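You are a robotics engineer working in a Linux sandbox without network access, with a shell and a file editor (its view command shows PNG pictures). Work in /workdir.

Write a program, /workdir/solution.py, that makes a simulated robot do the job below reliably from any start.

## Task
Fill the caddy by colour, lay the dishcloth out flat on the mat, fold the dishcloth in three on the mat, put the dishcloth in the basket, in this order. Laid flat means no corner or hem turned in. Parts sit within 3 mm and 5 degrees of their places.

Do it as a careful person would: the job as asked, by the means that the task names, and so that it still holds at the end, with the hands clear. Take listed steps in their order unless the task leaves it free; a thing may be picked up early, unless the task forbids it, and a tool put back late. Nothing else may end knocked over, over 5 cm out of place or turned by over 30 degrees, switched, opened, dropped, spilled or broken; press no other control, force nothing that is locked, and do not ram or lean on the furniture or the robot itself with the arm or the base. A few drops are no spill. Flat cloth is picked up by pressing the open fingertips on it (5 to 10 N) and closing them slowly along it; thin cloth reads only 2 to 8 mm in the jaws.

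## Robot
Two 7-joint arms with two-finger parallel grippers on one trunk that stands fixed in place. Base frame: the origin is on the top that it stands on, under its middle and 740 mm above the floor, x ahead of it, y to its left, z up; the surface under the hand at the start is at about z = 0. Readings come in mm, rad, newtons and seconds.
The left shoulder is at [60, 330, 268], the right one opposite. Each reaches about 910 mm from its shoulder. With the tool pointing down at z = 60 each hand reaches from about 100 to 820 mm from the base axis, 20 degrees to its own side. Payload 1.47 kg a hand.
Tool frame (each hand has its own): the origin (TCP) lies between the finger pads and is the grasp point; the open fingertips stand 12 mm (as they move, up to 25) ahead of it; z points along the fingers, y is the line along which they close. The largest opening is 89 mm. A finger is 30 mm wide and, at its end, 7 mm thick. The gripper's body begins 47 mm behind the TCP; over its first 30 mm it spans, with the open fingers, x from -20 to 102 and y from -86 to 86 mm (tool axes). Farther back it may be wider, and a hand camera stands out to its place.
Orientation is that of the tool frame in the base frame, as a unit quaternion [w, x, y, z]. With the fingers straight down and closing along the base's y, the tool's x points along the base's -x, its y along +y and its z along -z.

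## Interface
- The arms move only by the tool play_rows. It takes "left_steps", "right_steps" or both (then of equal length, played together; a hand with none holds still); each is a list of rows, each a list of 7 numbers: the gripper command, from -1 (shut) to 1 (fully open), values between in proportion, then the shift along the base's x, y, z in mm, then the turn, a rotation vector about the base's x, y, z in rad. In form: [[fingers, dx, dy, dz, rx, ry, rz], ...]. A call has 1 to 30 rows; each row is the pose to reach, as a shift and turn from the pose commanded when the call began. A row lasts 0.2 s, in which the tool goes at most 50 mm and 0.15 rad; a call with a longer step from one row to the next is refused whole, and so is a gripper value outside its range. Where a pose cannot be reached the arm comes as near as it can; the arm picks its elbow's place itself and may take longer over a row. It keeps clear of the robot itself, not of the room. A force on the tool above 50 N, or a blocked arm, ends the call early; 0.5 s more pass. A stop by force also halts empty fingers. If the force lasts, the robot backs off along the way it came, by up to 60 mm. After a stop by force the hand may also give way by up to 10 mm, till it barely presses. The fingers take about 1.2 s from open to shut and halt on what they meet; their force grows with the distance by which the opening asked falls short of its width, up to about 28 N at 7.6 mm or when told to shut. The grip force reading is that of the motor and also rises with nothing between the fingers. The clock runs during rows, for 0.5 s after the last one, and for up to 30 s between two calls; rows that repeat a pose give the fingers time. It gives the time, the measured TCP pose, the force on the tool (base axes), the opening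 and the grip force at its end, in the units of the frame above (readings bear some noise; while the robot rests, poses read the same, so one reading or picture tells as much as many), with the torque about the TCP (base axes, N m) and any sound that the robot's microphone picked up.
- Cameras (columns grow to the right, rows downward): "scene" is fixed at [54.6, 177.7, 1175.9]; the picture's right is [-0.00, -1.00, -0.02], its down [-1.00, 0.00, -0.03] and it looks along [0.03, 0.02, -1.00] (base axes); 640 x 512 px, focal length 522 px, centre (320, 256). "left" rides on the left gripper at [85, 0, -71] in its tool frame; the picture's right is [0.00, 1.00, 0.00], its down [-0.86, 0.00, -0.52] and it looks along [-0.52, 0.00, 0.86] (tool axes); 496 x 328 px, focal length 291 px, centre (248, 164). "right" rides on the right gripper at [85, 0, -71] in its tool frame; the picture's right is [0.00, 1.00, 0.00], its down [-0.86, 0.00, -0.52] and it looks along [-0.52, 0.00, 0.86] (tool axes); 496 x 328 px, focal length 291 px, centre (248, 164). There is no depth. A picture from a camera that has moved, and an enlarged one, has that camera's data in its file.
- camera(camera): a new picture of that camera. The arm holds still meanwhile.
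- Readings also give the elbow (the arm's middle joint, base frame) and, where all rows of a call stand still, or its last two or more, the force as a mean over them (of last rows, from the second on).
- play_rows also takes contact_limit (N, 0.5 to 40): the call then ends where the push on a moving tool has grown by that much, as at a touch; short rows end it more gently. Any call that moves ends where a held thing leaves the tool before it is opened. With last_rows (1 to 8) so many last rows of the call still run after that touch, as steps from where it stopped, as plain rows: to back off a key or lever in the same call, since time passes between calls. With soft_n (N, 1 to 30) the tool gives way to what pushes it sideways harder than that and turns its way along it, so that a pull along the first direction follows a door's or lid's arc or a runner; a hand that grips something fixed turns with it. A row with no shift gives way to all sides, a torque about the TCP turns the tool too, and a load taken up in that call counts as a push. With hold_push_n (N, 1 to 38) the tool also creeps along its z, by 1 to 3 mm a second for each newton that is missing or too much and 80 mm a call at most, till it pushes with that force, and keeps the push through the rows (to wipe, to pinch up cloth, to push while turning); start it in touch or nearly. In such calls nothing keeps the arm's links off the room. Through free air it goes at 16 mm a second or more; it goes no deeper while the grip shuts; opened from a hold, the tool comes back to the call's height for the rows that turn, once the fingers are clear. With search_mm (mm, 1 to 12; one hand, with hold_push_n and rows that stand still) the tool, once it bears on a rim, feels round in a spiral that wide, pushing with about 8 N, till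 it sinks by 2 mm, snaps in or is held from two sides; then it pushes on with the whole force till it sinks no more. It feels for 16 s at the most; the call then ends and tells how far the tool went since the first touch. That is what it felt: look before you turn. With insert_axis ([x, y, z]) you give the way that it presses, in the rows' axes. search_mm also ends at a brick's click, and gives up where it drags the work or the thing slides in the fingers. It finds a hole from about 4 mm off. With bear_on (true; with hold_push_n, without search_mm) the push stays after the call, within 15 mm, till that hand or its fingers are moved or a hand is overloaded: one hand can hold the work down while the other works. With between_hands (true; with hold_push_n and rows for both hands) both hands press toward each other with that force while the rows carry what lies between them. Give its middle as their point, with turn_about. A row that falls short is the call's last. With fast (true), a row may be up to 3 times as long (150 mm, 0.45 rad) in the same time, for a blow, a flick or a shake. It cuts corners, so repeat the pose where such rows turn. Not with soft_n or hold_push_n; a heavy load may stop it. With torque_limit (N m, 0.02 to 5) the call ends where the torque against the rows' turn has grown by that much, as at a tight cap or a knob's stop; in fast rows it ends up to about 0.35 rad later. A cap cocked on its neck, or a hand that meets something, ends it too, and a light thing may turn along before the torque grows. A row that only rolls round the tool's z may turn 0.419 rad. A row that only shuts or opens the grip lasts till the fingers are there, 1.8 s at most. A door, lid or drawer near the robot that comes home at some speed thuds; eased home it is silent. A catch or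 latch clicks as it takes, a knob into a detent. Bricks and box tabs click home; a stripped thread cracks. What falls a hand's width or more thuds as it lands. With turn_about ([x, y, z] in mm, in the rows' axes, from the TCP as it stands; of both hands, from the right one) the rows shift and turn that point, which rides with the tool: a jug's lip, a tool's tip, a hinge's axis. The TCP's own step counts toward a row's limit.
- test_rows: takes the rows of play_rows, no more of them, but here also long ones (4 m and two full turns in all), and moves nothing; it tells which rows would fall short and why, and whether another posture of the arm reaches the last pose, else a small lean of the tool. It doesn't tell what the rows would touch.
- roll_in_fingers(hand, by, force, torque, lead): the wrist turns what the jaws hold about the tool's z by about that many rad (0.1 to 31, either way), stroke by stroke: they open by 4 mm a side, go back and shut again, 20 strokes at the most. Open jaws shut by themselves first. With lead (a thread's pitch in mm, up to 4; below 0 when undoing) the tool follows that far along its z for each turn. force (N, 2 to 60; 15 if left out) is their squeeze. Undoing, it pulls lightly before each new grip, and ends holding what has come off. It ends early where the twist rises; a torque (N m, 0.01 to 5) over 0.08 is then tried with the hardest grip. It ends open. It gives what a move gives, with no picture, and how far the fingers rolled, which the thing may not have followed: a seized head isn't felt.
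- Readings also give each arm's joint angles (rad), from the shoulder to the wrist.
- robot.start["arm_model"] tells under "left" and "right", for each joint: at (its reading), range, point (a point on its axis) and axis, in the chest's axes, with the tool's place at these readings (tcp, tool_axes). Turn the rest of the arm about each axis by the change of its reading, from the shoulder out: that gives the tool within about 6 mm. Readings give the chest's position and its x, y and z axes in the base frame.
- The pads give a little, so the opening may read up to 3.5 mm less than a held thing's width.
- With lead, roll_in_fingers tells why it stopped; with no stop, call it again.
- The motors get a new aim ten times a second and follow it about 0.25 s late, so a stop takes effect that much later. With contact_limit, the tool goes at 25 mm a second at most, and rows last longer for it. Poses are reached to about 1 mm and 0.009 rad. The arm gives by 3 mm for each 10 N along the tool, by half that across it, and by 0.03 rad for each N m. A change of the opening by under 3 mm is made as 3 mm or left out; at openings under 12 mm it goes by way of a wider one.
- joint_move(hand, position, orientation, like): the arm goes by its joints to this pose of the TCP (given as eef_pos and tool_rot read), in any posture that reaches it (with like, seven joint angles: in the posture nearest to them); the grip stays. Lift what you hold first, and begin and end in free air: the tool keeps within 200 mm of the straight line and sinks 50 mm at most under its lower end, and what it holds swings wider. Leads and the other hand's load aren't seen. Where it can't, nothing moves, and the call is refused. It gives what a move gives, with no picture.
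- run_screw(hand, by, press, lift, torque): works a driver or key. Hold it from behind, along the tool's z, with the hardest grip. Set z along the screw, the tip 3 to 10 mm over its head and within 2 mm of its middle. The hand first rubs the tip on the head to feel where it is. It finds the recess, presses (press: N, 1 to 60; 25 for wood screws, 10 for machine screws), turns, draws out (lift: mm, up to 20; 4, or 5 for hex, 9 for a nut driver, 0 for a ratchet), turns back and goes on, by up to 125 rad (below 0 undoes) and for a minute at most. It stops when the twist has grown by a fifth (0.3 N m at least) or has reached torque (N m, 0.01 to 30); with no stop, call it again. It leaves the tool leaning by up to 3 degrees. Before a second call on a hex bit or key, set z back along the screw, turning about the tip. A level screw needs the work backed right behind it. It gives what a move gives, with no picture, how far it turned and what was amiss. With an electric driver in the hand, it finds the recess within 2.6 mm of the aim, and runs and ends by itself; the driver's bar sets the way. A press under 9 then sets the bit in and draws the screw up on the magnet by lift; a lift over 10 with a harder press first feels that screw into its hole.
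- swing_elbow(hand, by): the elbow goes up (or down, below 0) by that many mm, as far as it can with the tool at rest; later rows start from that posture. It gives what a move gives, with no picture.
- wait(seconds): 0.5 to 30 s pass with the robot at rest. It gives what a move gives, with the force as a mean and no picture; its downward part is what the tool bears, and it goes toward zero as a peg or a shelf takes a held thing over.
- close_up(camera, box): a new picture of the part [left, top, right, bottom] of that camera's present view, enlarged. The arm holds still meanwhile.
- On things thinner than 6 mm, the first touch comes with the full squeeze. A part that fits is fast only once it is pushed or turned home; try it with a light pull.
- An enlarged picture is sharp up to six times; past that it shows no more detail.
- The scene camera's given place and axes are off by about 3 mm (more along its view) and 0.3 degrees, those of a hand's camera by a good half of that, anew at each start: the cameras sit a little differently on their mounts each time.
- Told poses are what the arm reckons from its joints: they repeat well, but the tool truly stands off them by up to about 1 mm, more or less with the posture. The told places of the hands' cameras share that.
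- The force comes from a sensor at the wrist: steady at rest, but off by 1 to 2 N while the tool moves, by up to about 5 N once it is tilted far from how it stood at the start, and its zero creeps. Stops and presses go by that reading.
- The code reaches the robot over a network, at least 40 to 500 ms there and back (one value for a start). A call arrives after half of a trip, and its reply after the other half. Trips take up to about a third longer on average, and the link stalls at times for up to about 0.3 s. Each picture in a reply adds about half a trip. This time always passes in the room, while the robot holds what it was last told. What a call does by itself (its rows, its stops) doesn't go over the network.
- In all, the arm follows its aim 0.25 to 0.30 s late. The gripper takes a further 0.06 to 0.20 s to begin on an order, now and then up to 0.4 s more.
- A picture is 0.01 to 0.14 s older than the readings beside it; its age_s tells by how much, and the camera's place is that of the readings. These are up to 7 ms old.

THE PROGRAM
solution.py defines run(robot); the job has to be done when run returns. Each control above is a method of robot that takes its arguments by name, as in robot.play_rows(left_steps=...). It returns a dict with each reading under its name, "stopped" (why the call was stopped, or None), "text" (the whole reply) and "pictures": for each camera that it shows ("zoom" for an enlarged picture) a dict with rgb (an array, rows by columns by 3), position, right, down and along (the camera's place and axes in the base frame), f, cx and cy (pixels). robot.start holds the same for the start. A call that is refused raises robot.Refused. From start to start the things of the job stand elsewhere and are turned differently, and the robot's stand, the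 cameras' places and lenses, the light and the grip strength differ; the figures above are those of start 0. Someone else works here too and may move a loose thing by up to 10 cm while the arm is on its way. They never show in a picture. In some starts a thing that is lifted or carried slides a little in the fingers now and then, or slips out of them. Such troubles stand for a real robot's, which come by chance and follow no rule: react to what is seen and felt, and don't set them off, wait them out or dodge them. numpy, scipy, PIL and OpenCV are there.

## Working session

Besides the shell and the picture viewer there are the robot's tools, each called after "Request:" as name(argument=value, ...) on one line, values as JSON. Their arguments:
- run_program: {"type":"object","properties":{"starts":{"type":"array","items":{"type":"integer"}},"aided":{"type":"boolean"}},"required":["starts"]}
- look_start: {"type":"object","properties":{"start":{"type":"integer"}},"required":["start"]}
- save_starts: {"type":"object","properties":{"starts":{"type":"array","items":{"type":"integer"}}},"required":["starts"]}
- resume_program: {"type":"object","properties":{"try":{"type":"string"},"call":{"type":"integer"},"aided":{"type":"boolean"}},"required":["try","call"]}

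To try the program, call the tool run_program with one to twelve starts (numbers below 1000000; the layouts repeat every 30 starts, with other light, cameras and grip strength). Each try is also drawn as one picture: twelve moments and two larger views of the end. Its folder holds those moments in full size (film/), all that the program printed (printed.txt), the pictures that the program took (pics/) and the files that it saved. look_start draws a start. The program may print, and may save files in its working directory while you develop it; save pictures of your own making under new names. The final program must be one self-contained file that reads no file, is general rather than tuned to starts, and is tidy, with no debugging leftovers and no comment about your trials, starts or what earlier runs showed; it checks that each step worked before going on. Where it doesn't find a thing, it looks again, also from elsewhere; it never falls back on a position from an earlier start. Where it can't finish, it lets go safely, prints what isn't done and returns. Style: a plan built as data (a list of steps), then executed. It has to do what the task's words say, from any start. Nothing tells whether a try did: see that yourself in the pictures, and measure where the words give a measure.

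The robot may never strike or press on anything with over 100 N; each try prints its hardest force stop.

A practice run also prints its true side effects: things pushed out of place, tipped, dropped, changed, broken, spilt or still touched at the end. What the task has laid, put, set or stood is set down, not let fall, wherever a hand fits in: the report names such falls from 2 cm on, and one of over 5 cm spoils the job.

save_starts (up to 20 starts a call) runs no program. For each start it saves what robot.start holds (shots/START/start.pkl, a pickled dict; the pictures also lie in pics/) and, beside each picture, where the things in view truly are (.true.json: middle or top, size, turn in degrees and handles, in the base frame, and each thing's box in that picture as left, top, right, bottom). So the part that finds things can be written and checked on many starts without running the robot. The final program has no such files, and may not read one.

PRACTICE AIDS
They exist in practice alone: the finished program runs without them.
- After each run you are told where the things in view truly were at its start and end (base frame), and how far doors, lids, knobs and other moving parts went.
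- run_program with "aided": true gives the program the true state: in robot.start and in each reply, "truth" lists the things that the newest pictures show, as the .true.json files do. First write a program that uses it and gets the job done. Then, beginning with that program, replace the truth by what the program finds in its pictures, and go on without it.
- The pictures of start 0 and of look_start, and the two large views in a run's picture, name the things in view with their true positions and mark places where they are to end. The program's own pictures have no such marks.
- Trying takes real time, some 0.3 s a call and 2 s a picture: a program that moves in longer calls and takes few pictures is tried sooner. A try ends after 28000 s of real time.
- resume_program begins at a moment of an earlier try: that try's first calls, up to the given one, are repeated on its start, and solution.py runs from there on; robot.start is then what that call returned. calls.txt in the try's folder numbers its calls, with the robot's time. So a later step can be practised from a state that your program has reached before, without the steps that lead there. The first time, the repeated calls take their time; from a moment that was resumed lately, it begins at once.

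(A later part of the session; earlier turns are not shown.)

View /workdir/dev/m0.png

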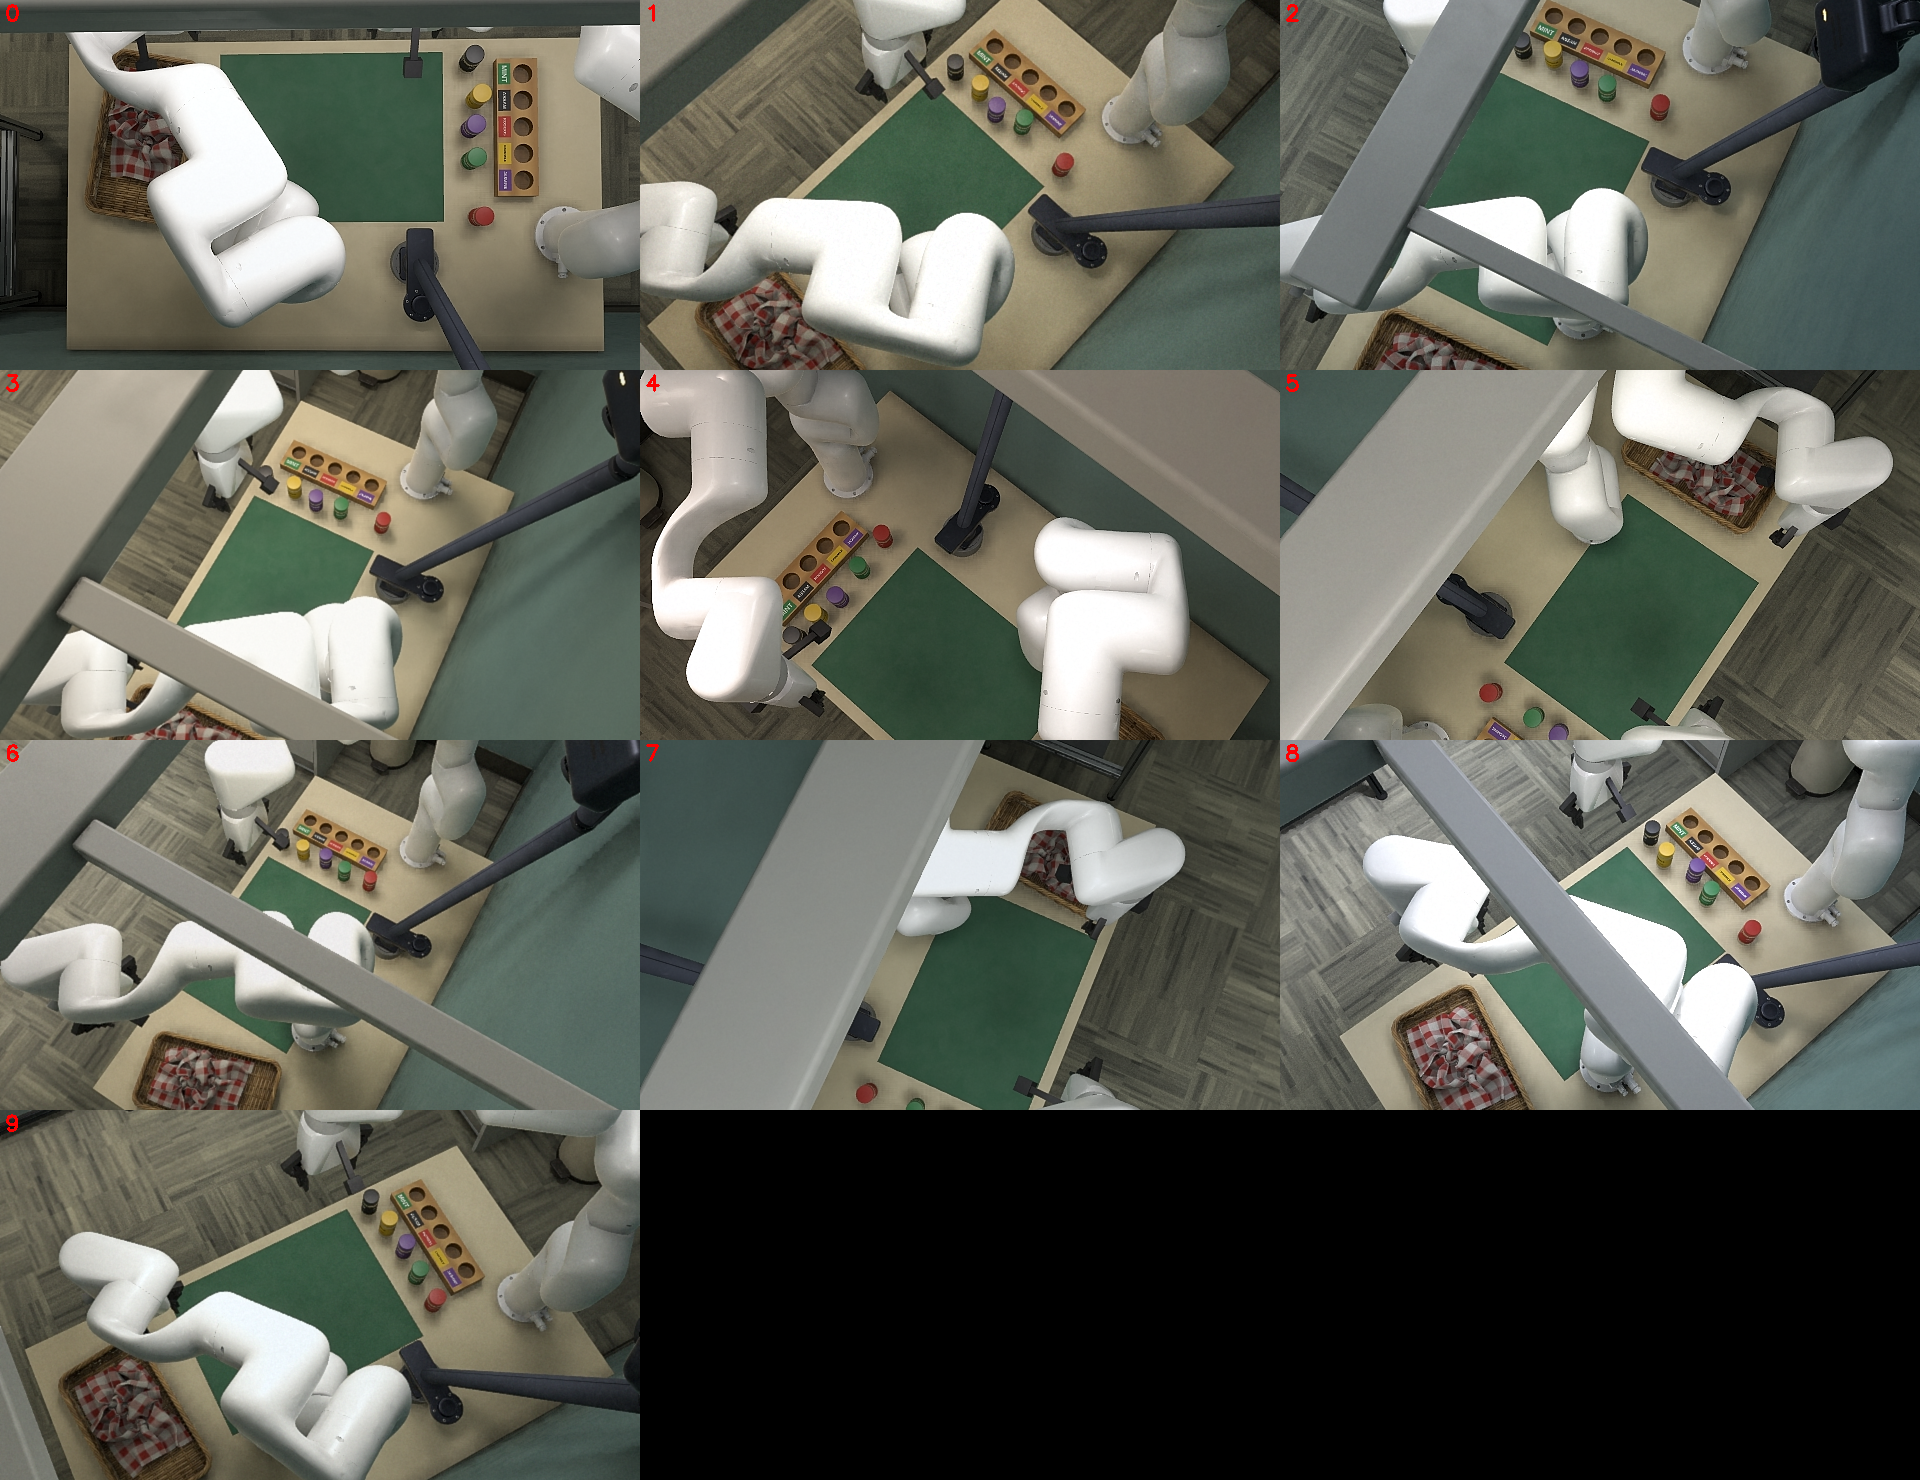

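View /workdir/dev/m1.png

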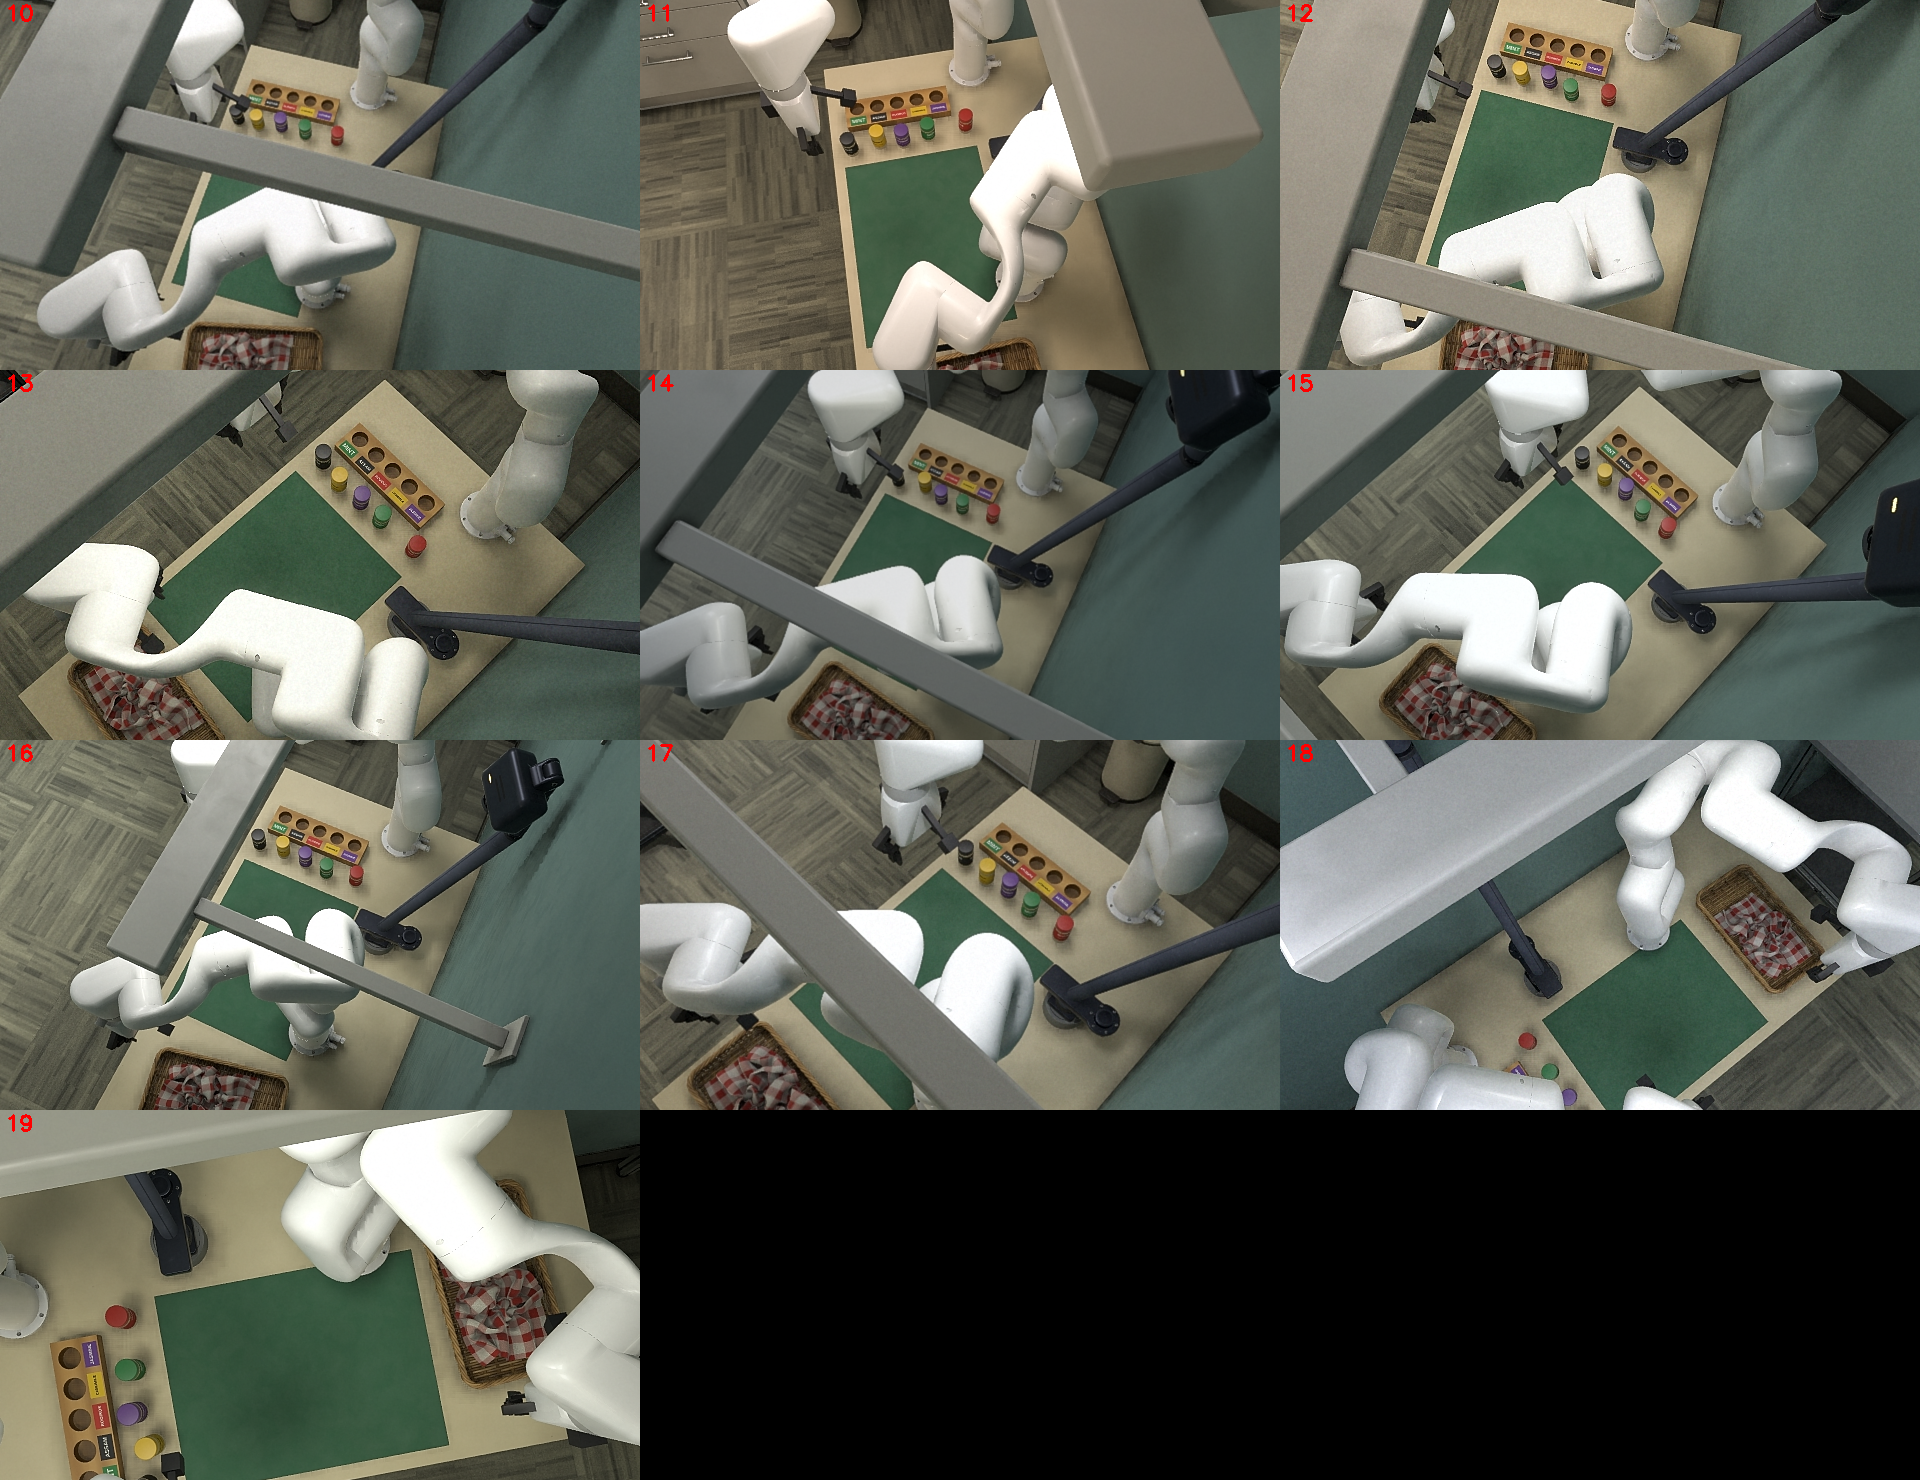

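```bash
cd /workdir; python3 -c "
import json
for i in range(30):
    t=json.load(open(f'shots/{i}/pics/000_scene.true.json'))
    for x in t['things']:
        if x['name']=='dishcloth': print(i,x['own_corners'],x['top_z'],x['lies_open'])
"
```

```text
0 [[164.0, 529.0, 9.0], [412.0, 515.0, 13.0], [444.0, 644.0, 9.0], [193.0, 675.0, 9.0]] 54.0 0.32
1 [[148.0, 512.0, 9.0], [396.0, 528.0, 13.0], [411.0, 660.0, 9.0], [159.0, 660.0, 9.0]] 54.0 0.32
2 [[139.0, 510.0, 9.0], [384.0, 547.0, 13.0], [388.0, 680.0, 9.0], [137.0, 658.0, 9.0]] 54.0 0.32
3 [[174.0, 520.0, 9.0], [419.0, 561.0, 13.0], [421.0, 694.0, 9.0], [170.0, 668.0, 9.0]] 54.0 0.32
4 [[160.0, 481.0, 9.0], [406.0, 513.0, 13.0], [412.0, 646.0, 9.0], [161.0, 629.0, 9.0]] 54.0 0.32
5 [[100.0, 503.0, 9.0], [345.0, 540.0, 13.0], [349.0, 674.0, 9.0], [98.0, 652.0, 9.0]] 54.0 0.32
6 [[153.0, 495.0, 9.0], [382.0, 591.0, 13.0], [353.0, 721.0, 9.0], [115.0, 638.0, 9.0]] 54.0 0.32
7 [[173.0, 508.0, 9.0], [421.0, 510.0, 13.0], [444.0, 641.0, 9.0], [192.0, 655.0, 9.0]] 54.0 0.32
8 [[133.0, 528.0, 9.0], [380.0, 516.0, 13.0], [410.0, 646.0, 9.0], [160.0, 674.0, 9.0]] 54.0 0.32
9 [[123.0, 512.0, 9.0], [364.0, 570.0, 13.0], [357.0, 703.0, 9.0], [109.0, 660.0, 9.0]] 54.0 0.32
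10 [[89.0, 478.0, 9.0], [324.0, 556.0, 13.0], [305.0, 689.0, 9.0], [61.0, 624.0, 9.0]] 54.0 0.32
11 [[153.0, 500.0, 9.0], [398.0, 539.0, 13.0], [401.0, 672.0, 9.0], [150.0, 648.0, 9.0]] 54.0 0.32
12 [[88.0, 502.0, 9.0], [326.0, 573.0, 13.0], [311.0, 706.0, 9.0], [65.0, 649.0, 9.0]] 54.0 0.32
13 [[159.0, 499.0, 9.0], [407.0, 504.0, 13.0], [428.0, 636.0, 9.0], [176.0, 646.0, 9.0]] 54.0 0.31
14 [[64.0, 510.0, 9.0], [312.0, 506.0, 13.0], [338.0, 637.0, 9.0], [87.0, 657.0, 9.0]] 54.0 0.32
15 [[88.0, 483.0, 9.0], [331.0, 534.0, 13.0], [327.0, 667.0, 9.0], [77.0, 631.0, 9.0]] 54.0 0.32
16 [[132.0, 500.0, 9.0], [368.0, 575.0, 13.0], [351.0, 708.0, 9.0], [106.0, 647.0, 9.0]] 54.0 0.32
17 [[181.0, 525.0, 9.0], [428.0, 546.0, 13.0], [441.0, 679.0, 9.0], [189.0, 673.0, 9.0]] 54.0 0.32
18 [[144.0, 505.0, 9.0], [391.0, 526.0, 13.0], [404.0, 659.0, 9.0], [152.0, 653.0, 9.0]] 54.0 0.32
19 [[92.0, 472.0, 9.0], [336.0, 520.0, 13.0], [333.0, 654.0, 9.0], [83.0, 620.0, 9.0]] 54.0 0.33
20 [[157.0, 485.0, 9.0], [391.0, 566.0, 13.0], [371.0, 698.0, 9.0], [128.0, 630.0, 9.0]] 54.0 0.32
21 [[126.0, 523.0, 9.0], [374.0, 529.0, 13.0], [395.0, 661.0, 9.0], [143.0, 671.0, 9.0]] 54.0 0.32
22 [[55.0, 526.0, 9.0], [303.0, 535.0, 13.0], [322.0, 667.0, 9.0], [70.0, 674.0, 9.0]] 54.0 0.32
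23 [[192.0, 509.0, 9.0], [438.0, 543.0, 13.0], [443.0, 677.0, 9.0], [192.0, 658.0, 9.0]] 54.0 0.32
24 [[68.0, 555.0, 9.0], [312.0, 511.0, 13.0], [359.0, 636.0, 9.0], [114.0, 696.0, 9.0]] 54.0 0.32
25 [[159.0, 531.0, 9.0], [406.0, 514.0, 13.0], [439.0, 644.0, 9.0], [189.0, 677.0, 9.0]] 54.0 0.32
26 [[190.0, 504.0, 9.0], [424.0, 585.0, 13.0], [404.0, 717.0, 9.0], [161.0, 650.0, 9.0]] 54.0 0.32
27 [[112.0, 506.0, 9.0], [361.0, 505.0, 13.0], [385.0, 636.0, 9.0], [133.0, 653.0, 9.0]] 54.0 0.33
28 [[157.0, 517.0, 9.0], [399.0, 571.0, 13.0], [394.0, 704.0, 9.0], [145.0, 665.0, 9.0]] 54.0 0.32
29 [[150.0, 472.0, 9.0], [392.0, 529.0, 13.0], [385.0, 662.0, 9.0], [136.0, 620.0, 9.0]] 54.0 0.32
```

```bash
cd /workdir; cat > dev/lib0.py <<'E'
import math, pickle, time
import numpy as np, cv2
from scipy.spatial.transform import Rotation as Rot

DOWN = Rot.from_quat([0, 1, 0, 0])
def rot_of(q): return Rot.from_quat([q[1], q[2], q[3], q[0]])
def quat_of(r):
    x, y, z, w = r.as_quat(); return [float(w), float(x), float(y), float(z)]
def tool(yaw=0, pitch=0, roll=0):
    """pitch>0: fingers lean toward the hand camera's side (camera looks down at 31)"""
    return Rot.from_euler('z', yaw, degrees=True) * Rot.from_euler('y', pitch, degrees=True) * Rot.from_euler('x', roll, degrees=True) * DOWN
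def gcmd(mm): return float(np.clip(mm / 89 * 2 - 1, -1, 1))

class Bot:
    def __init__(s, robot):
        s.r = robot; s.last = dict(robot.start); s.n = 0
        s.grip = {h: (1.0 if s.last[h+'_finger_gap']>80 else -1.0 if s.last[h+'_finger_gap']<12 else gcmd(s.last[h+'_finger_gap'])) for h in ('left','right')}
    def take(s, rep):
        s.last.update(rep); return rep
    def pos(s, h): return np.array(s.last[h + '_eef_pos'], float)
    def rot(s, h): return rot_of(s.last[h + '_tool_rot'])
    def force(s, h): return np.array(s.last[h + '_contact_force'], float)
    def gap(s, h): return s.last[h + '_finger_gap']
    def joints(s,h): return np.array(s.last[h+'_joint angles'])
    def play(s, paths, **kw):
        n = len(next(iter(paths.values())))
        for a in range(0, n, 30):
            args = {}
            for h, p in paths.items():
                p0, r0 = s.pos(h), s.rot(h)
                args[h + '_steps'] = [[float(g), *map(float, np.array(q) - p0), *map(float, (r * r0.inv()).as_rotvec())] for q, r, g in p[a:a + 30]]
                s.grip[h] = p[a:a+30][-1][2]
            rep = s.take(s.r.play_rows(**args, **kw))
            if rep['stopped']: 
                print('STOP', rep['stopped']); break
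        return rep
    def line(s, h, p, r=None, g=None, step=40, n=None, start=None):
        p0, r0 = start or (s.pos(h), s.rot(h))
        r = r0 if r is None else r
        g = s.grip[h] if g is None else g
        p = np.array(p, float); rv = (r * r0.inv()).as_rotvec()
        n = n or max(1, math.ceil(np.linalg.norm(p - p0) / step), math.ceil(np.linalg.norm(rv) / 0.13))
        return [(p0 + (p - p0) * k / n, Rot.from_rotvec(rv * k / n) * r0, g) for k in range(1, n + 1)]
    def go(s, h, p, r=None, g=None, step=40, hold=0, **kw):
        L = s.line(h, p, r, g, step)
        return s.play({h: L + [L[-1]] * hold}, **kw)
    def go2(s, L, R, step=40, hold=0, **kw):
        n = max(len(s.line('left', *L, step=step)), len(s.line('right', *R, step=step)))
        a, b = s.line('left', *L, n=n), s.line('right', *R, n=n)
        return s.play({'left': a + [a[-1]] * hold, 'right': b + [b[-1]] * hold}, **kw)
    def pic(s, cam, name=None, box=None):
        rep = s.take(s.r.close_up(camera=cam, box=box) if box else s.r.camera(camera=cam))
        p = rep['pictures']['zoom' if box else cam]
        if name:
            pickle.dump((p, rep.get('truth')), open(name + '.pkl', 'wb')); cv2.imwrite(name + '.png', p['rgb'][..., ::-1])
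        return p
    def cloth(s):
        for t in (s.last.get('truth') or []):
            if isinstance(t,dict) and t['name']=='dishcloth': return t
    def st(s, h, tag=''):
        print(tag, 't=%.1f'%s.last['time'], h, s.pos(h), 'F', s.force(h), 'gap', s.gap(h), 'gf', s.last[h+'_grip_force'], 'q', s.joints(h))
E
cat > dev/e1.py <<'E'
def run(robot):
    b = Bot(robot)
    print(robot.start.get('truth'))
    t=time.time()
    rep=b.go2(([330,590,230],tool(0,31)),([330,-170,300],tool(0,31)),hold=1)
    print(rep['text'], rep.keys(), list(rep['pictures'].keys()))
    b.pic('left','a_left'); b.pic('right','a_right')
    p=b.pic('left','a_leftz',[84,0,412,328]); print({k:(v if k!='rgb' else v.shape) for k,v in p.items()})
    p=b.pic('left','a_leftz2',[150,100,250,200]); print({k:(v if k!='rgb' else v.shape) for k,v in p.items()})
    p=b.pic('right','a_rightz',[124,0,372,328]); print({k:(v if k!='rgb' else v.shape) for k,v in p.items()})
    p=b.pic('right','a_rightz2',[0,0,496,328]); print({k:(v if k!='rgb' else v.shape) for k,v in p.items()})
    print(b.last['text'])
    b.pic('scene','a_scene')
    print(robot.test_rows(left_steps=[[1,-100,-260,-200,0,-0.54,0],[1,-150,-260,-200,0,-0.54,0],[1,-200,-260,-200,0,-0.54,0]]))
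E
cat dev/lib0.py dev/e1.py > solution.py
```

```text
(no output)
```

Request:
run_program(starts=[0], aided=true)

```text
start 0: the program ran to its end; ended at 3 s after 9 calls; force stops 0; side effects: none; picture: runs/003_start0/film.png
truly, at the start (base frame, mm): mint tin middle [223.0, -126.0, 36.0], turned 129.0 degrees; assam tin middle [440.0, -123.0, 36.0], turned 40.0 degrees; rooibos tin middle [100.0, -140.0, 36.0], turned 160.0 degrees; camomile tin middle [358.0, -137.0, 36.0], turned 84.0 degrees; jasmine tin middle [293.0, -125.0, 36.0], turned 100.0 degrees; dishcloth middle [304.0, 585.0, 23.0], its own corners [[164.0, 529.0, 9.0], [412.0, 515.0, 13.0], [444.0, 644.0, 9.0], [193.0, 675.0, 9.0]], 32% lying open; mat top [280.0, 180.0, 3.0], turned 90.0 degrees; cloth basket top [278.0, 593.0, 8.0], turned 80.0 degrees; basket middle [278.0, 593.0, 21.0], turned 80.0 degrees; tea caddy middle [295.0, -225.0, 14.0], turned 90.0 degrees
truly, at the end (base frame, mm): mint tin middle [223.0, -126.0, 36.0], turned 129.0 degrees; assam tin middle [440.0, -123.0, 36.0], turned 40.0 degrees; rooibos tin middle [100.0, -140.0, 36.0], turned 160.0 degrees; camomile tin middle [358.0, -137.0, 36.0], turned 84.0 degrees; jasmine tin middle [293.0, -125.0, 36.0], turned 100.0 degrees; dishcloth middle [304.0, 585.0, 23.0], its own corners [[164.0, 529.0, 9.0], [412.0, 515.0, 13.0], [444.0, 644.0, 9.0], [193.0, 675.0, 9.0]], 32% lying open; mat top [280.0, 180.0, 3.0], turned 90.0 degrees; cloth basket top [278.0, 593.0, 8.0], turned 80.0 degrees; basket middle [278.0, 593.0, 21.0], turned 80.0 degrees; tea caddy middle [295.0, -225.0, 14.0], turned 90.0 degrees
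 ]), 'along': array([-0.001 ,  0.0012, -1.    ]), 'f': 955.2, 'cx': 405.4, 'cy': 209.9, 'age_s': 0.043, 'rgb': (328, 496, 3)}
{'position': array([ 293.1, -169.6,  404. ]), 'right': array([-0.0019,  1.    , -0.0015]), 'down': array([1.0e+00, 1.9e-03, 8.0e-04]), 'along': array([ 8.0e-04, -1.5e-03, -1.0e+00]), 'f': 291.2, 'cx': 248.0, 'cy': 164.0, 'age_s': 0.029, 'rgb': (328, 496, 3)}
{'position': array([ 293.2, -169.6,  403.9]), 'right': array([-0.0019,  1.    , -0.0015]), 'down': array([1.0e+00, 1.9e-03, 8.0e-04]), 'along': array([ 8.0e-04, -1.5e-03, -1.0e+00]), 'f': 291.2, 'cx': 248.0, 'cy': 164.0, 'age_s': 0.045, 'rgb': (328, 496, 3)}
1.00 times; it has an f, cx and cy of its own
{'stopped': None, 'text': "left hand would fall short: row 1, 2, 3 (row 1: the arm would meet the robot's body; short by 60.0 mm and 0.087 rad; no clear posture reaches the last pose from here)", 'left hand would fall short': "row 1, 2, 3 (row 1: the arm would meet the robot's body; short by 60.0 mm and 0.087 rad; no clear posture reaches the last pose from here)", 'truth': [{'name': 'mint tin', 'centre': [223.0, -126.0, 36.0], 'size': [40.0, 40.0, 72.0], 'yaw': 129.0, 'tilt': 0, 'foot_top_z': [0.0, 72.0]}, {'name': 'assam tin', 'centre': [440.0, -123.0, 36.0], 'size': [40.0, 40.0, 72.0], 'yaw': 40.0, 'tilt': 0, 'foot_top_z': [0.0, 72.0]}, {'name': 'rooibos tin', 'centre': [100.0, -140.0, 36.0], 'size': [40.0, 40.0, 72.0], 'yaw': 160.0, 'tilt': 0, 'foot_top_z': [0.0, 72.0]}, {'name': 'camomile tin', 'centre': [358.0, -137.0, 36.0], 'size': [40.0, 40.0, 72.0], 'yaw': 84.0, 'tilt': 0, 'foot_top_z': [0.0, 72.0]}, {'name': 'jasmine tin', 'centre': [293.0, -125.0, 36.0], 'size': [40.0, 40.0, 72.0], 'yaw': 100.0, 'tilt': 0, 'foot_top_z': [0.0, 72.0]}, {'name': 'dishcloth', 'centre': [304.0, 585.0, 23.0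], 'corners': [[444.0, 644.0, 9.0], [193.0, 675.0, 9.0], [164.0, 529.0, 9.0], [412.0, 515.0, 13.0]], 'top_z': 54.0, 'own_corners': [[164.0, 529.0, 9.0], [412.0, 515.0, 13.0], [444.0, 644.0, 9.0], [193.0, 675.0, 9.0]], 'lies_open': 0.32}, {'name': 'mat', 'top': [280.0, 180.0, 3.0], 'size': [500.0, 380.0], 'yaw': 90.0}, {'name': 'cloth basket', 'top': [278.0, 593.0, 8.0], 'size': [176.0, 336.0], 'yaw': 80.0}, {'name': 'basket', 'centre': [278.0, 593.0, 21.0], 'size': [210.0, 370.0, 42.0], 'yaw': 80.0, 'tilt': 0, 'foot_top_z': [0.0, 42.0]}, {'name': 'tea caddy', 'centre': [295.0, -225.0, 14.0], 'size': [88.0, 300.0, 28.0], 'yaw': 90.0, 'tilt': 0, 'foot_top_z': [0.0, 28.0]}], 'pictures': {}}
```

```bash
cd /workdir; ls runs/003_start0 runs/003_start0/*/; cut -c1-400 runs/003_start0/printed.txt; cat runs/003_start0/calls.txt | cut -c1-200
```

```text
runs/003_start0:
a_left.pkl
a_left.png
a_leftz.pkl
a_leftz.png
a_leftz2.pkl
a_leftz2.png
a_right.pkl
a_right.png
a_rightz.pkl
a_rightz.png
a_rightz2.pkl
a_rightz2.png
a_scene.pkl
a_scene.png
calls.txt
film
film.png
pics
printed.txt
solution.py

runs/003_start0/film/:
00_0s.png
01_0s.png
02_0s.png
03_3s.png
04_3s.png
05_3s.png
06_3s.png
07_3s.png
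08_3s.png
09_3s.png
10_3s.png
11_3s.png

runs/003_start0/pics/:
000_left.json
000_left.png
000_right.json
000_right.png
000_scene.json
000_scene.png
002_left.json
002_left.png
003_right.json
003_right.png
004_zoom.json
004_zoom.png
005_zoom.json
005_zoom.png
006_zoom.json
006_zoom.png
007_zoom.json
007_zoom.png
008_scene.json
008_scene.png
[{'name': 'mint tin', 'centre': [223.0, -126.0, 36.0], 'size': [40.0, 40.0, 72.0], 'yaw': 129.0, 'tilt': 0, 'foot_top_z': [0.0, 72.0]}, {'name': 'assam tin', 'centre': [440.0, -123.0, 36.0], 'size': [40.0, 40.0, 72.0], 'yaw': 40.0, 'tilt': 0, 'foot_top_z': [0.0, 72.0]}, {'name': 'rooibos tin', 'centre': [100.0, -140.0, 36.0], 'size': [40.0, 40.0, 72.0], 'yaw': 160.0, 'tilt': 0, 'foot_top_z': [0.0,
time: 2.2
left_eef_pos: [329.6, 590.7, 230.2]
left_tool_rot: [-0.268, 0.001, 0.963, 0.0]
left_contact_force: [0.4, 0.4, 0.1]
left_ft_torque: [-0.05, 0.05, 0.02]
left_finger_gap: 88.9
left_grip_force: 0.0
left_joint angles: [-1.14, 0.054, 0.572, 1.984, -0.309, 1.585, 2.648]
left_elbow: [111.1, 371.8, 558.0]
right_eef_pos: [330.0, -170.2, 299.4]
right_tool_rot: [-0.267, 0.0, 0.964, -0.001]
right_contact_force: [0.0, 0.0, 0.0]
right_ft_torque: [0.01, 0.0, 0.01]
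right_finger_gap: 88.9
right_grip_force: 0.1
right_joint angles: [0.066, -0.147, 0.286, 1.983, 0.22, 1.812, -2.805]
right_elbow: [66.0, -315.0, 565.1]
left joints allow a turn about the tool's z of: [5.585, -0.349]
right joints allow a turn about the tool's z of: [5.934, -0.175]
chest position: [0.3, 0.0, 268.1]
chest axes: [[1.0, -0.0001, 0.0], [0.0001, 1.0, 0.0], [0.0, 0.0, 1.0]] dict_keys(['stopped', 'text', 'time', 'left_eef_pos', 'left_tool_rot', 'left_contact_force', 'left_ft_torque', 'left_finger_gap', 'left_grip_force', 'left_joint angles', 'left_elbow', 'right_eef_pos', 'right_tool_rot', 'right_contact_force', 'right_ft_torque', 'right_finger_gap', 'right_grip_force', 'right_joint angles', 'right
{'position': array([294.4, 588.8, 334.4]), 'right': array([0.0025, 1.    , 0.0012]), 'down': array([ 1.    , -0.0025, -0.0011]), 'along': array([-0.0011,  0.0012, -1.    ]), 'f': 291.2, 'cx': 248.0, 'cy': 164.0, 'age_s': 0.026, 'rgb': (328, 496, 3)}
{'position': array([294.4, 588.7, 334.4]), 'right': array([0.0025, 1.    , 0.0012]), 'down': array([ 1.    , -0.0025, -0.001 ]), 'along': array([-0.001 ,  0.0012, -1.    ]), 'f': 955.2, 'cx': 405.4, 'cy': 209.9, 'age_s': 0.043, 'rgb': (328, 496, 3)}
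{'position': array([ 293.1, -169.6,  404. ]), 'right': array([-0.0019,  1.    , -0.0015]), 'down': array([1.0e+00, 1.9e-03, 8.0e-04]), 'along': array([ 8.0e-04, -1.5e-03, -1.0e+00]), 'f': 291.2, 'cx': 248.0, 'cy': 164.0, 'age_s': 0.029, 'rgb': (328, 496, 3)}
{'position': array([ 293.2, -169.6,  403.9]), 'right': array([-0.0019,  1.    , -0.0015]), 'down': array([1.0e+00, 1.9e-03, 8.0e-04]), 'along': array([ 8.0e-04, -1.5e-03, -1.0e+00]), 'f': 291.2, 'cx': 248.0, 'cy': 164.0, 'age_s': 0.045, 'rgb': (328, 496, 3)}
1.00 times; it has an f, cx and cy of its own
{'stopped': None, 'text': "left hand would fall short: row 1, 2, 3 (row 1: the arm would meet the robot's body; short by 60.0 mm and 0.087 rad; no clear posture reaches the last pose from here)", 'left hand would fall short': "row 1, 2, 3 (row 1: the arm would meet the robot's body; short by 60.0 mm and 0.087 rad; no clear posture reaches the last pose from here)", 'truth': [{'name': 'mint tin', '
1 2.2 s play_rows
2 2.3 s camera
3 2.5 s camera
4 2.6 s close_up
5 2.8 s close_up
6 2.9 s close_up
7 3.1 s close_up
8 3.2 s camera
9 3.4 s test_rows
```

```bash
cd /workdir; cat > dev/tile.py <<'E'
import sys,cv2,numpy as np,os
def tile(files,cols=2,scale=1.0,out='dev/t.png'):
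    ims=[]
    for f in files:
        im=cv2.imread(f) if isinstance(f,str) else f
        im=cv2.resize(im,None,fx=scale,fy=scale,interpolation=cv2.INTER_CUBIC if scale>1 else cv2.INTER_AREA)
        if isinstance(f,str): cv2.putText(im,os.path.basename(f)[:-4],(3,14),0,0.5,(0,255,255),1)
        ims.append(im)
    h=max(i.shape[0] for i in ims); w=max(i.shape[1] for i in ims)
    rows=-(-len(ims)//cols)
    M=np.zeros((rows*h,cols*w,3),np.uint8)
    for k,i in enumerate(ims):
        M[(k//cols)*h:(k//cols)*h+i.shape[0],(k%cols)*w:(k%cols)*w+i.shape[1]]=i
    cv2.imwrite(out,M)
if __name__=='__main__':
    tile(sys.argv[3:],int(sys.argv[1]),float(sys.argv[2]))
E
python3 dev/tile.py 2 1.6 runs/003_start0/a_{left,leftz,leftz2,right}.png
```

```text
(no output)
```

View /workdir/dev/t.png

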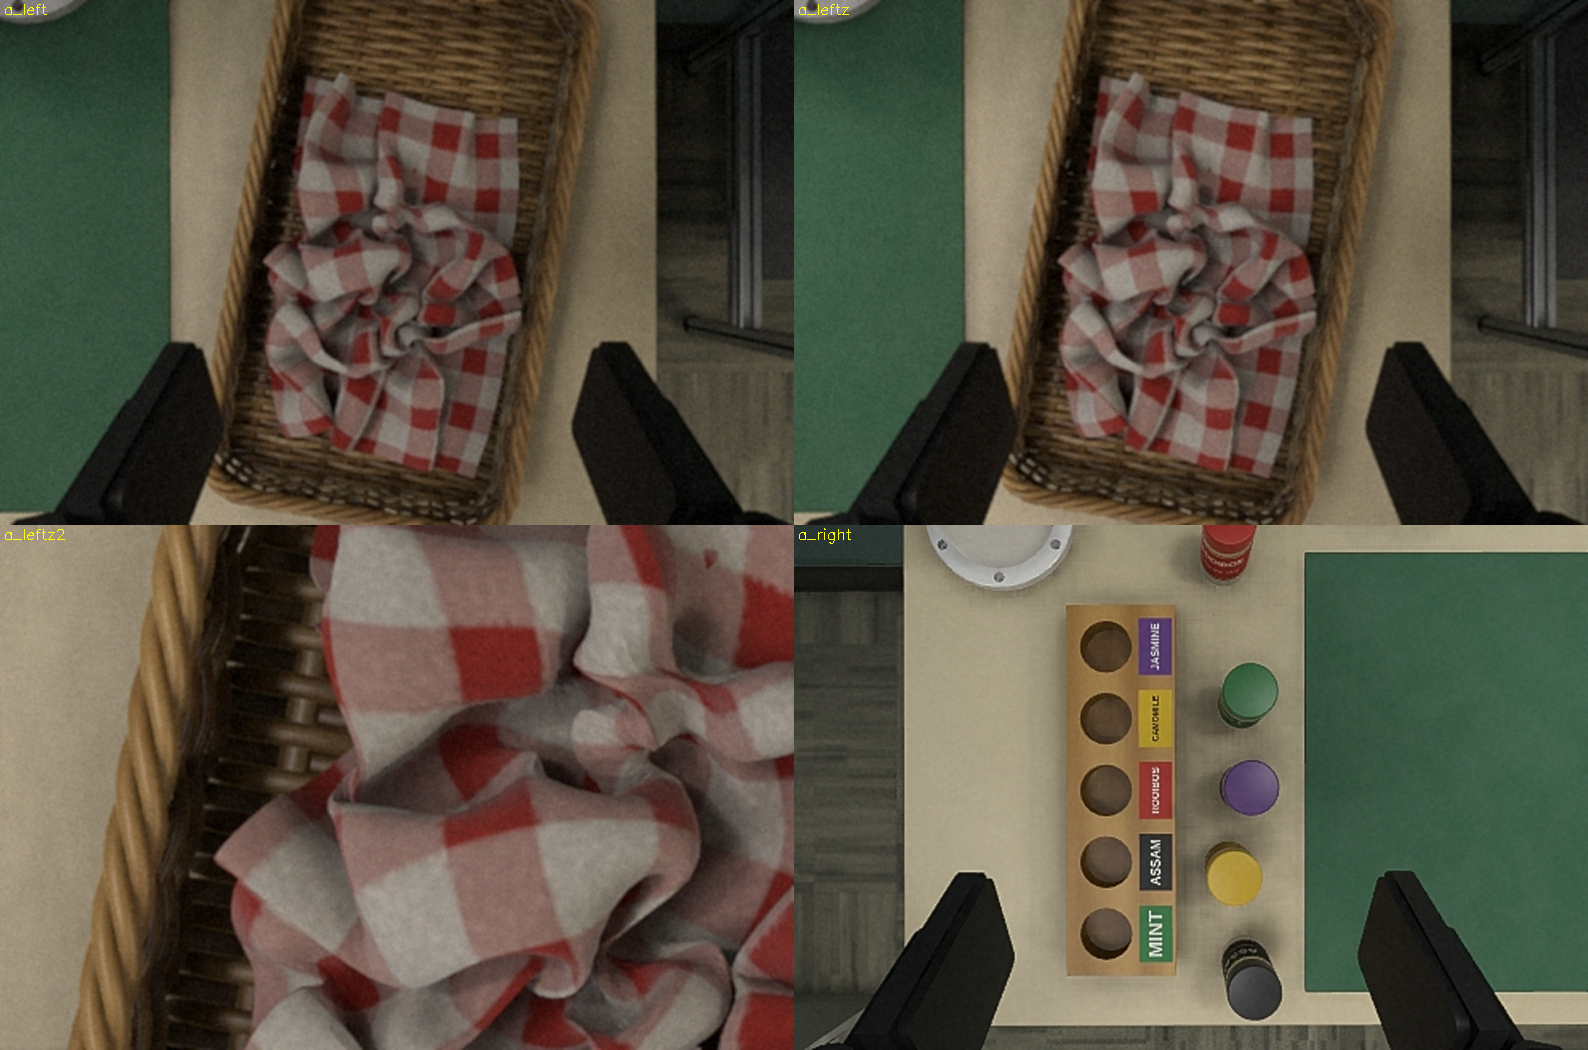

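```bash
cd /workdir; cat >> dev/lib0.py <<'E'
    def still(s, hs, gs, **kw):
        hs = [hs] if isinstance(hs,str) else hs
        rep = s.take(s.r.play_rows(**{h+'_steps': [[float(g),0,0,0,0,0,0] for g in gs] for h in hs}, **kw))
        for h in hs: s.grip[h]=gs[-1]
        if rep['stopped']: print('STOP', rep['stopped'])
        return rep
    def pinch(s, h, xy, z, r, width=40, push=7, n=10):
        s.go(h, [xy[0], xy[1], z+70], r, gcmd(width))
        s.go(h, [xy[0], xy[1], z+30], r)
        s.go(h, [xy[0], xy[1], z+10], r, step=4, contact_limit=3); s.st(h,'touch')
        s.still(h, [gcmd(width)]*3, hold_push_n=push); s.st(h,'press')
        s.still(h, list(np.linspace(gcmd(width), -1, n))+[-1]*3, hold_push_n=push); s.st(h,'shut')
    def corners(s):
        c=s.cloth(); 
        return np.array(c['own_corners']) if c else None
    def show(s, tag):
        c=s.cloth()
        if c:
            C=np.array(c['own_corners']); print(tag, C.tolist(), 'sides', np.linalg.norm(C-np.roll(C,-1,0),axis=1).round(0), 'open', c['lies_open'], 'top', c['top_z'])
        else: print(tag,'no truth')
E
cat > dev/e2.py <<'E'
def run(robot):
    b = Bot(robot)
    C=b.corners()
    b.go('right',[330,-100,300],tool(0,0))
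    c=C[1]; d=(C.mean(0)-c)[:2]; d/=np.linalg.norm(d)
    p=c[:2]+np.array([-12,18])
    b.pinch('left',p,8,tool(-10),width=40)
    b.pic('left','b0'); b.show('pinched')
    b.go('left',[p[0],p[1],100]); b.st('left'); b.pic('left','b1'); b.show('100')
    b.go('left',[p[0]-50,p[1]+20,560],hold=3); b.st('left'); b.pic('left','b2'); b.show('560')
    b.go('left',[350,250,560],hold=5); b.st('left'); 
    b.go('right',[350,-150,330],tool(90,-45),hold=2); b.st('right'); b.pic('right','b3'); b.show('hang')
    b.pic('scene','b4')
E
cat dev/lib0.py dev/e2.py > solution.py
```

```text
(no output)
```

Request:
run_program(starts=[0], aided=true)

```text
start 0: the program ran to its end; ended at 25 s after 15 calls; force stops 0; side effects: dishcloth is still touched; picture: runs/004_start0/film.png
truly, at the start (base frame, mm): mint tin middle [223.0, -126.0, 36.0], turned 129.0 degrees; assam tin middle [440.0, -123.0, 36.0], turned 40.0 degrees; rooibos tin middle [100.0, -140.0, 36.0], turned 160.0 degrees; camomile tin middle [358.0, -137.0, 36.0], turned 84.0 degrees; jasmine tin middle [293.0, -125.0, 36.0], turned 100.0 degrees; dishcloth middle [304.0, 585.0, 23.0], its own corners [[164.0, 529.0, 9.0], [412.0, 515.0, 13.0], [444.0, 644.0, 9.0], [193.0, 675.0, 9.0]], 32% lying open; mat top [280.0, 180.0, 3.0], turned 90.0 degrees; cloth basket top [278.0, 593.0, 8.0], turned 80.0 degrees; basket middle [278.0, 593.0, 21.0], turned 80.0 degrees; tea caddy middle [295.0, -225.0, 14.0], turned 90.0 degrees
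truly, at the end (base frame, mm): mint tin middle [223.0, -126.0, 36.0], turned 129.0 degrees; assam tin middle [440.0, -123.0, 36.0], turned 40.0 degrees; rooibos tin middle [100.0, -140.0, 36.0], turned 160.0 degrees; camomile tin middle [358.0, -137.0, 36.0], turned 84.0 degrees; jasmine tin middle [293.0, -125.0, 36.0], turned 100.0 degrees; dishcloth middle [323.0, 247.0, 334.0], its own corners [[336.0, 271.0, 178.0], [363.0, 242.0, 523.0], [357.0, 243.0, 318.0], [290.0, 225.0, 102.0]], 16% lying open; mat top [280.0, 180.0, 3.0], turned 90.0 degrees; cloth basket top [278.0, 593.0, 8.0], turned 80.0 degrees; tea caddy middle [295.0, -225.0, 14.0], turned 90.0 degrees
STOP stopped in row 4 (left hand): the force on the tool changed by as much as was asked; the commanded pose now lies on the row's line, as far along as the tool got
touch t=6.1 left [400.7 533.6  34.2] F [-0.6  0.1  1.7] gap 39.5 gf 0.0 q [-1.054  0.171  0.496  2.513 -0.18   0.485  2.562]
press t=7.4 left [400.8 533.8  33.7] F [-0.9 -0.2  6.5] gap 39.5 gf 0.8 q [-1.052  0.171  0.494  2.517 -0.183  0.478  2.566]
shut t=12.8 left [401.3 533.5  35.8] F [ 0.4 -0.7  6.4] gap 2.4 gf 28.5 q [-1.052  0.162  0.494  2.522 -0.169  0.473  2.555]
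pinched [[165.0, 529.0, 9.0], [413.0, 520.0, 9.0], [444.0, 643.0, 9.0], [194.0, 675.0, 9.0]] sides [248. 127. 252. 149.] open 0.32 top 55.0
 t=14.0 left [398.  532.6  95.8] F [ 0.2 -0.2 -0.3] gap 2.4 gf 27.6 q [-1.063 -0.037  0.524  2.503  0.031  0.667  2.405]
100 [[165.0, 529.0, 9.0], [411.0, 526.0, 59.0], [444.0, 644.0, 9.0], [194.0, 675.0, 9.0]] sides [251. 132. 252. 149.] open 0.32 top 95.0
 t=17.8 left [350.5 553.5 560.5] F [-0.1  0.  -0.5] gap 2.4 gf 28.1 q [-1.063 -0.061  0.372  1.084  0.028  2.11   2.29 ]
560 [[355.0, 546.0, 177.0], [363.0, 546.0, 524.0], [358.0, 545.0, 320.0], [275.0, 541.0, 103.0]] sides [347. 204. 232. 109.] open 0.16 top 559.0
 t=21.2 left [350.2 249.9 559.6] F [-0.1  0.  -0.2] gap 2.4 gf 27.3 q [-1.004 -0.469  0.693  1.29   0.363  2.187  2.82 ]
 t=24.8 right [ 347.4 -143.8  328.3] F [ 0.2 -0.2  0.2] gap 88.9 gf 0.1 q [ 2.149 -2.019 -0.688  2.473 -1.117  1.73  -3.061]
hang [[339.0, 257.0, 176.0], [363.0, 242.0, 523.0], [358.0, 245.0, 317.0], [288.0, 223.0, 102.0]] sides [348. 206. 227.  96.] open 0.16 top 558.0
```

```bash
cd /workdir; python3 dev/tile.py 3 1.2 runs/004_start0/b{0,1,2,3,4}.png runs/004_start0/film/11*
```

```text
(no output)
```

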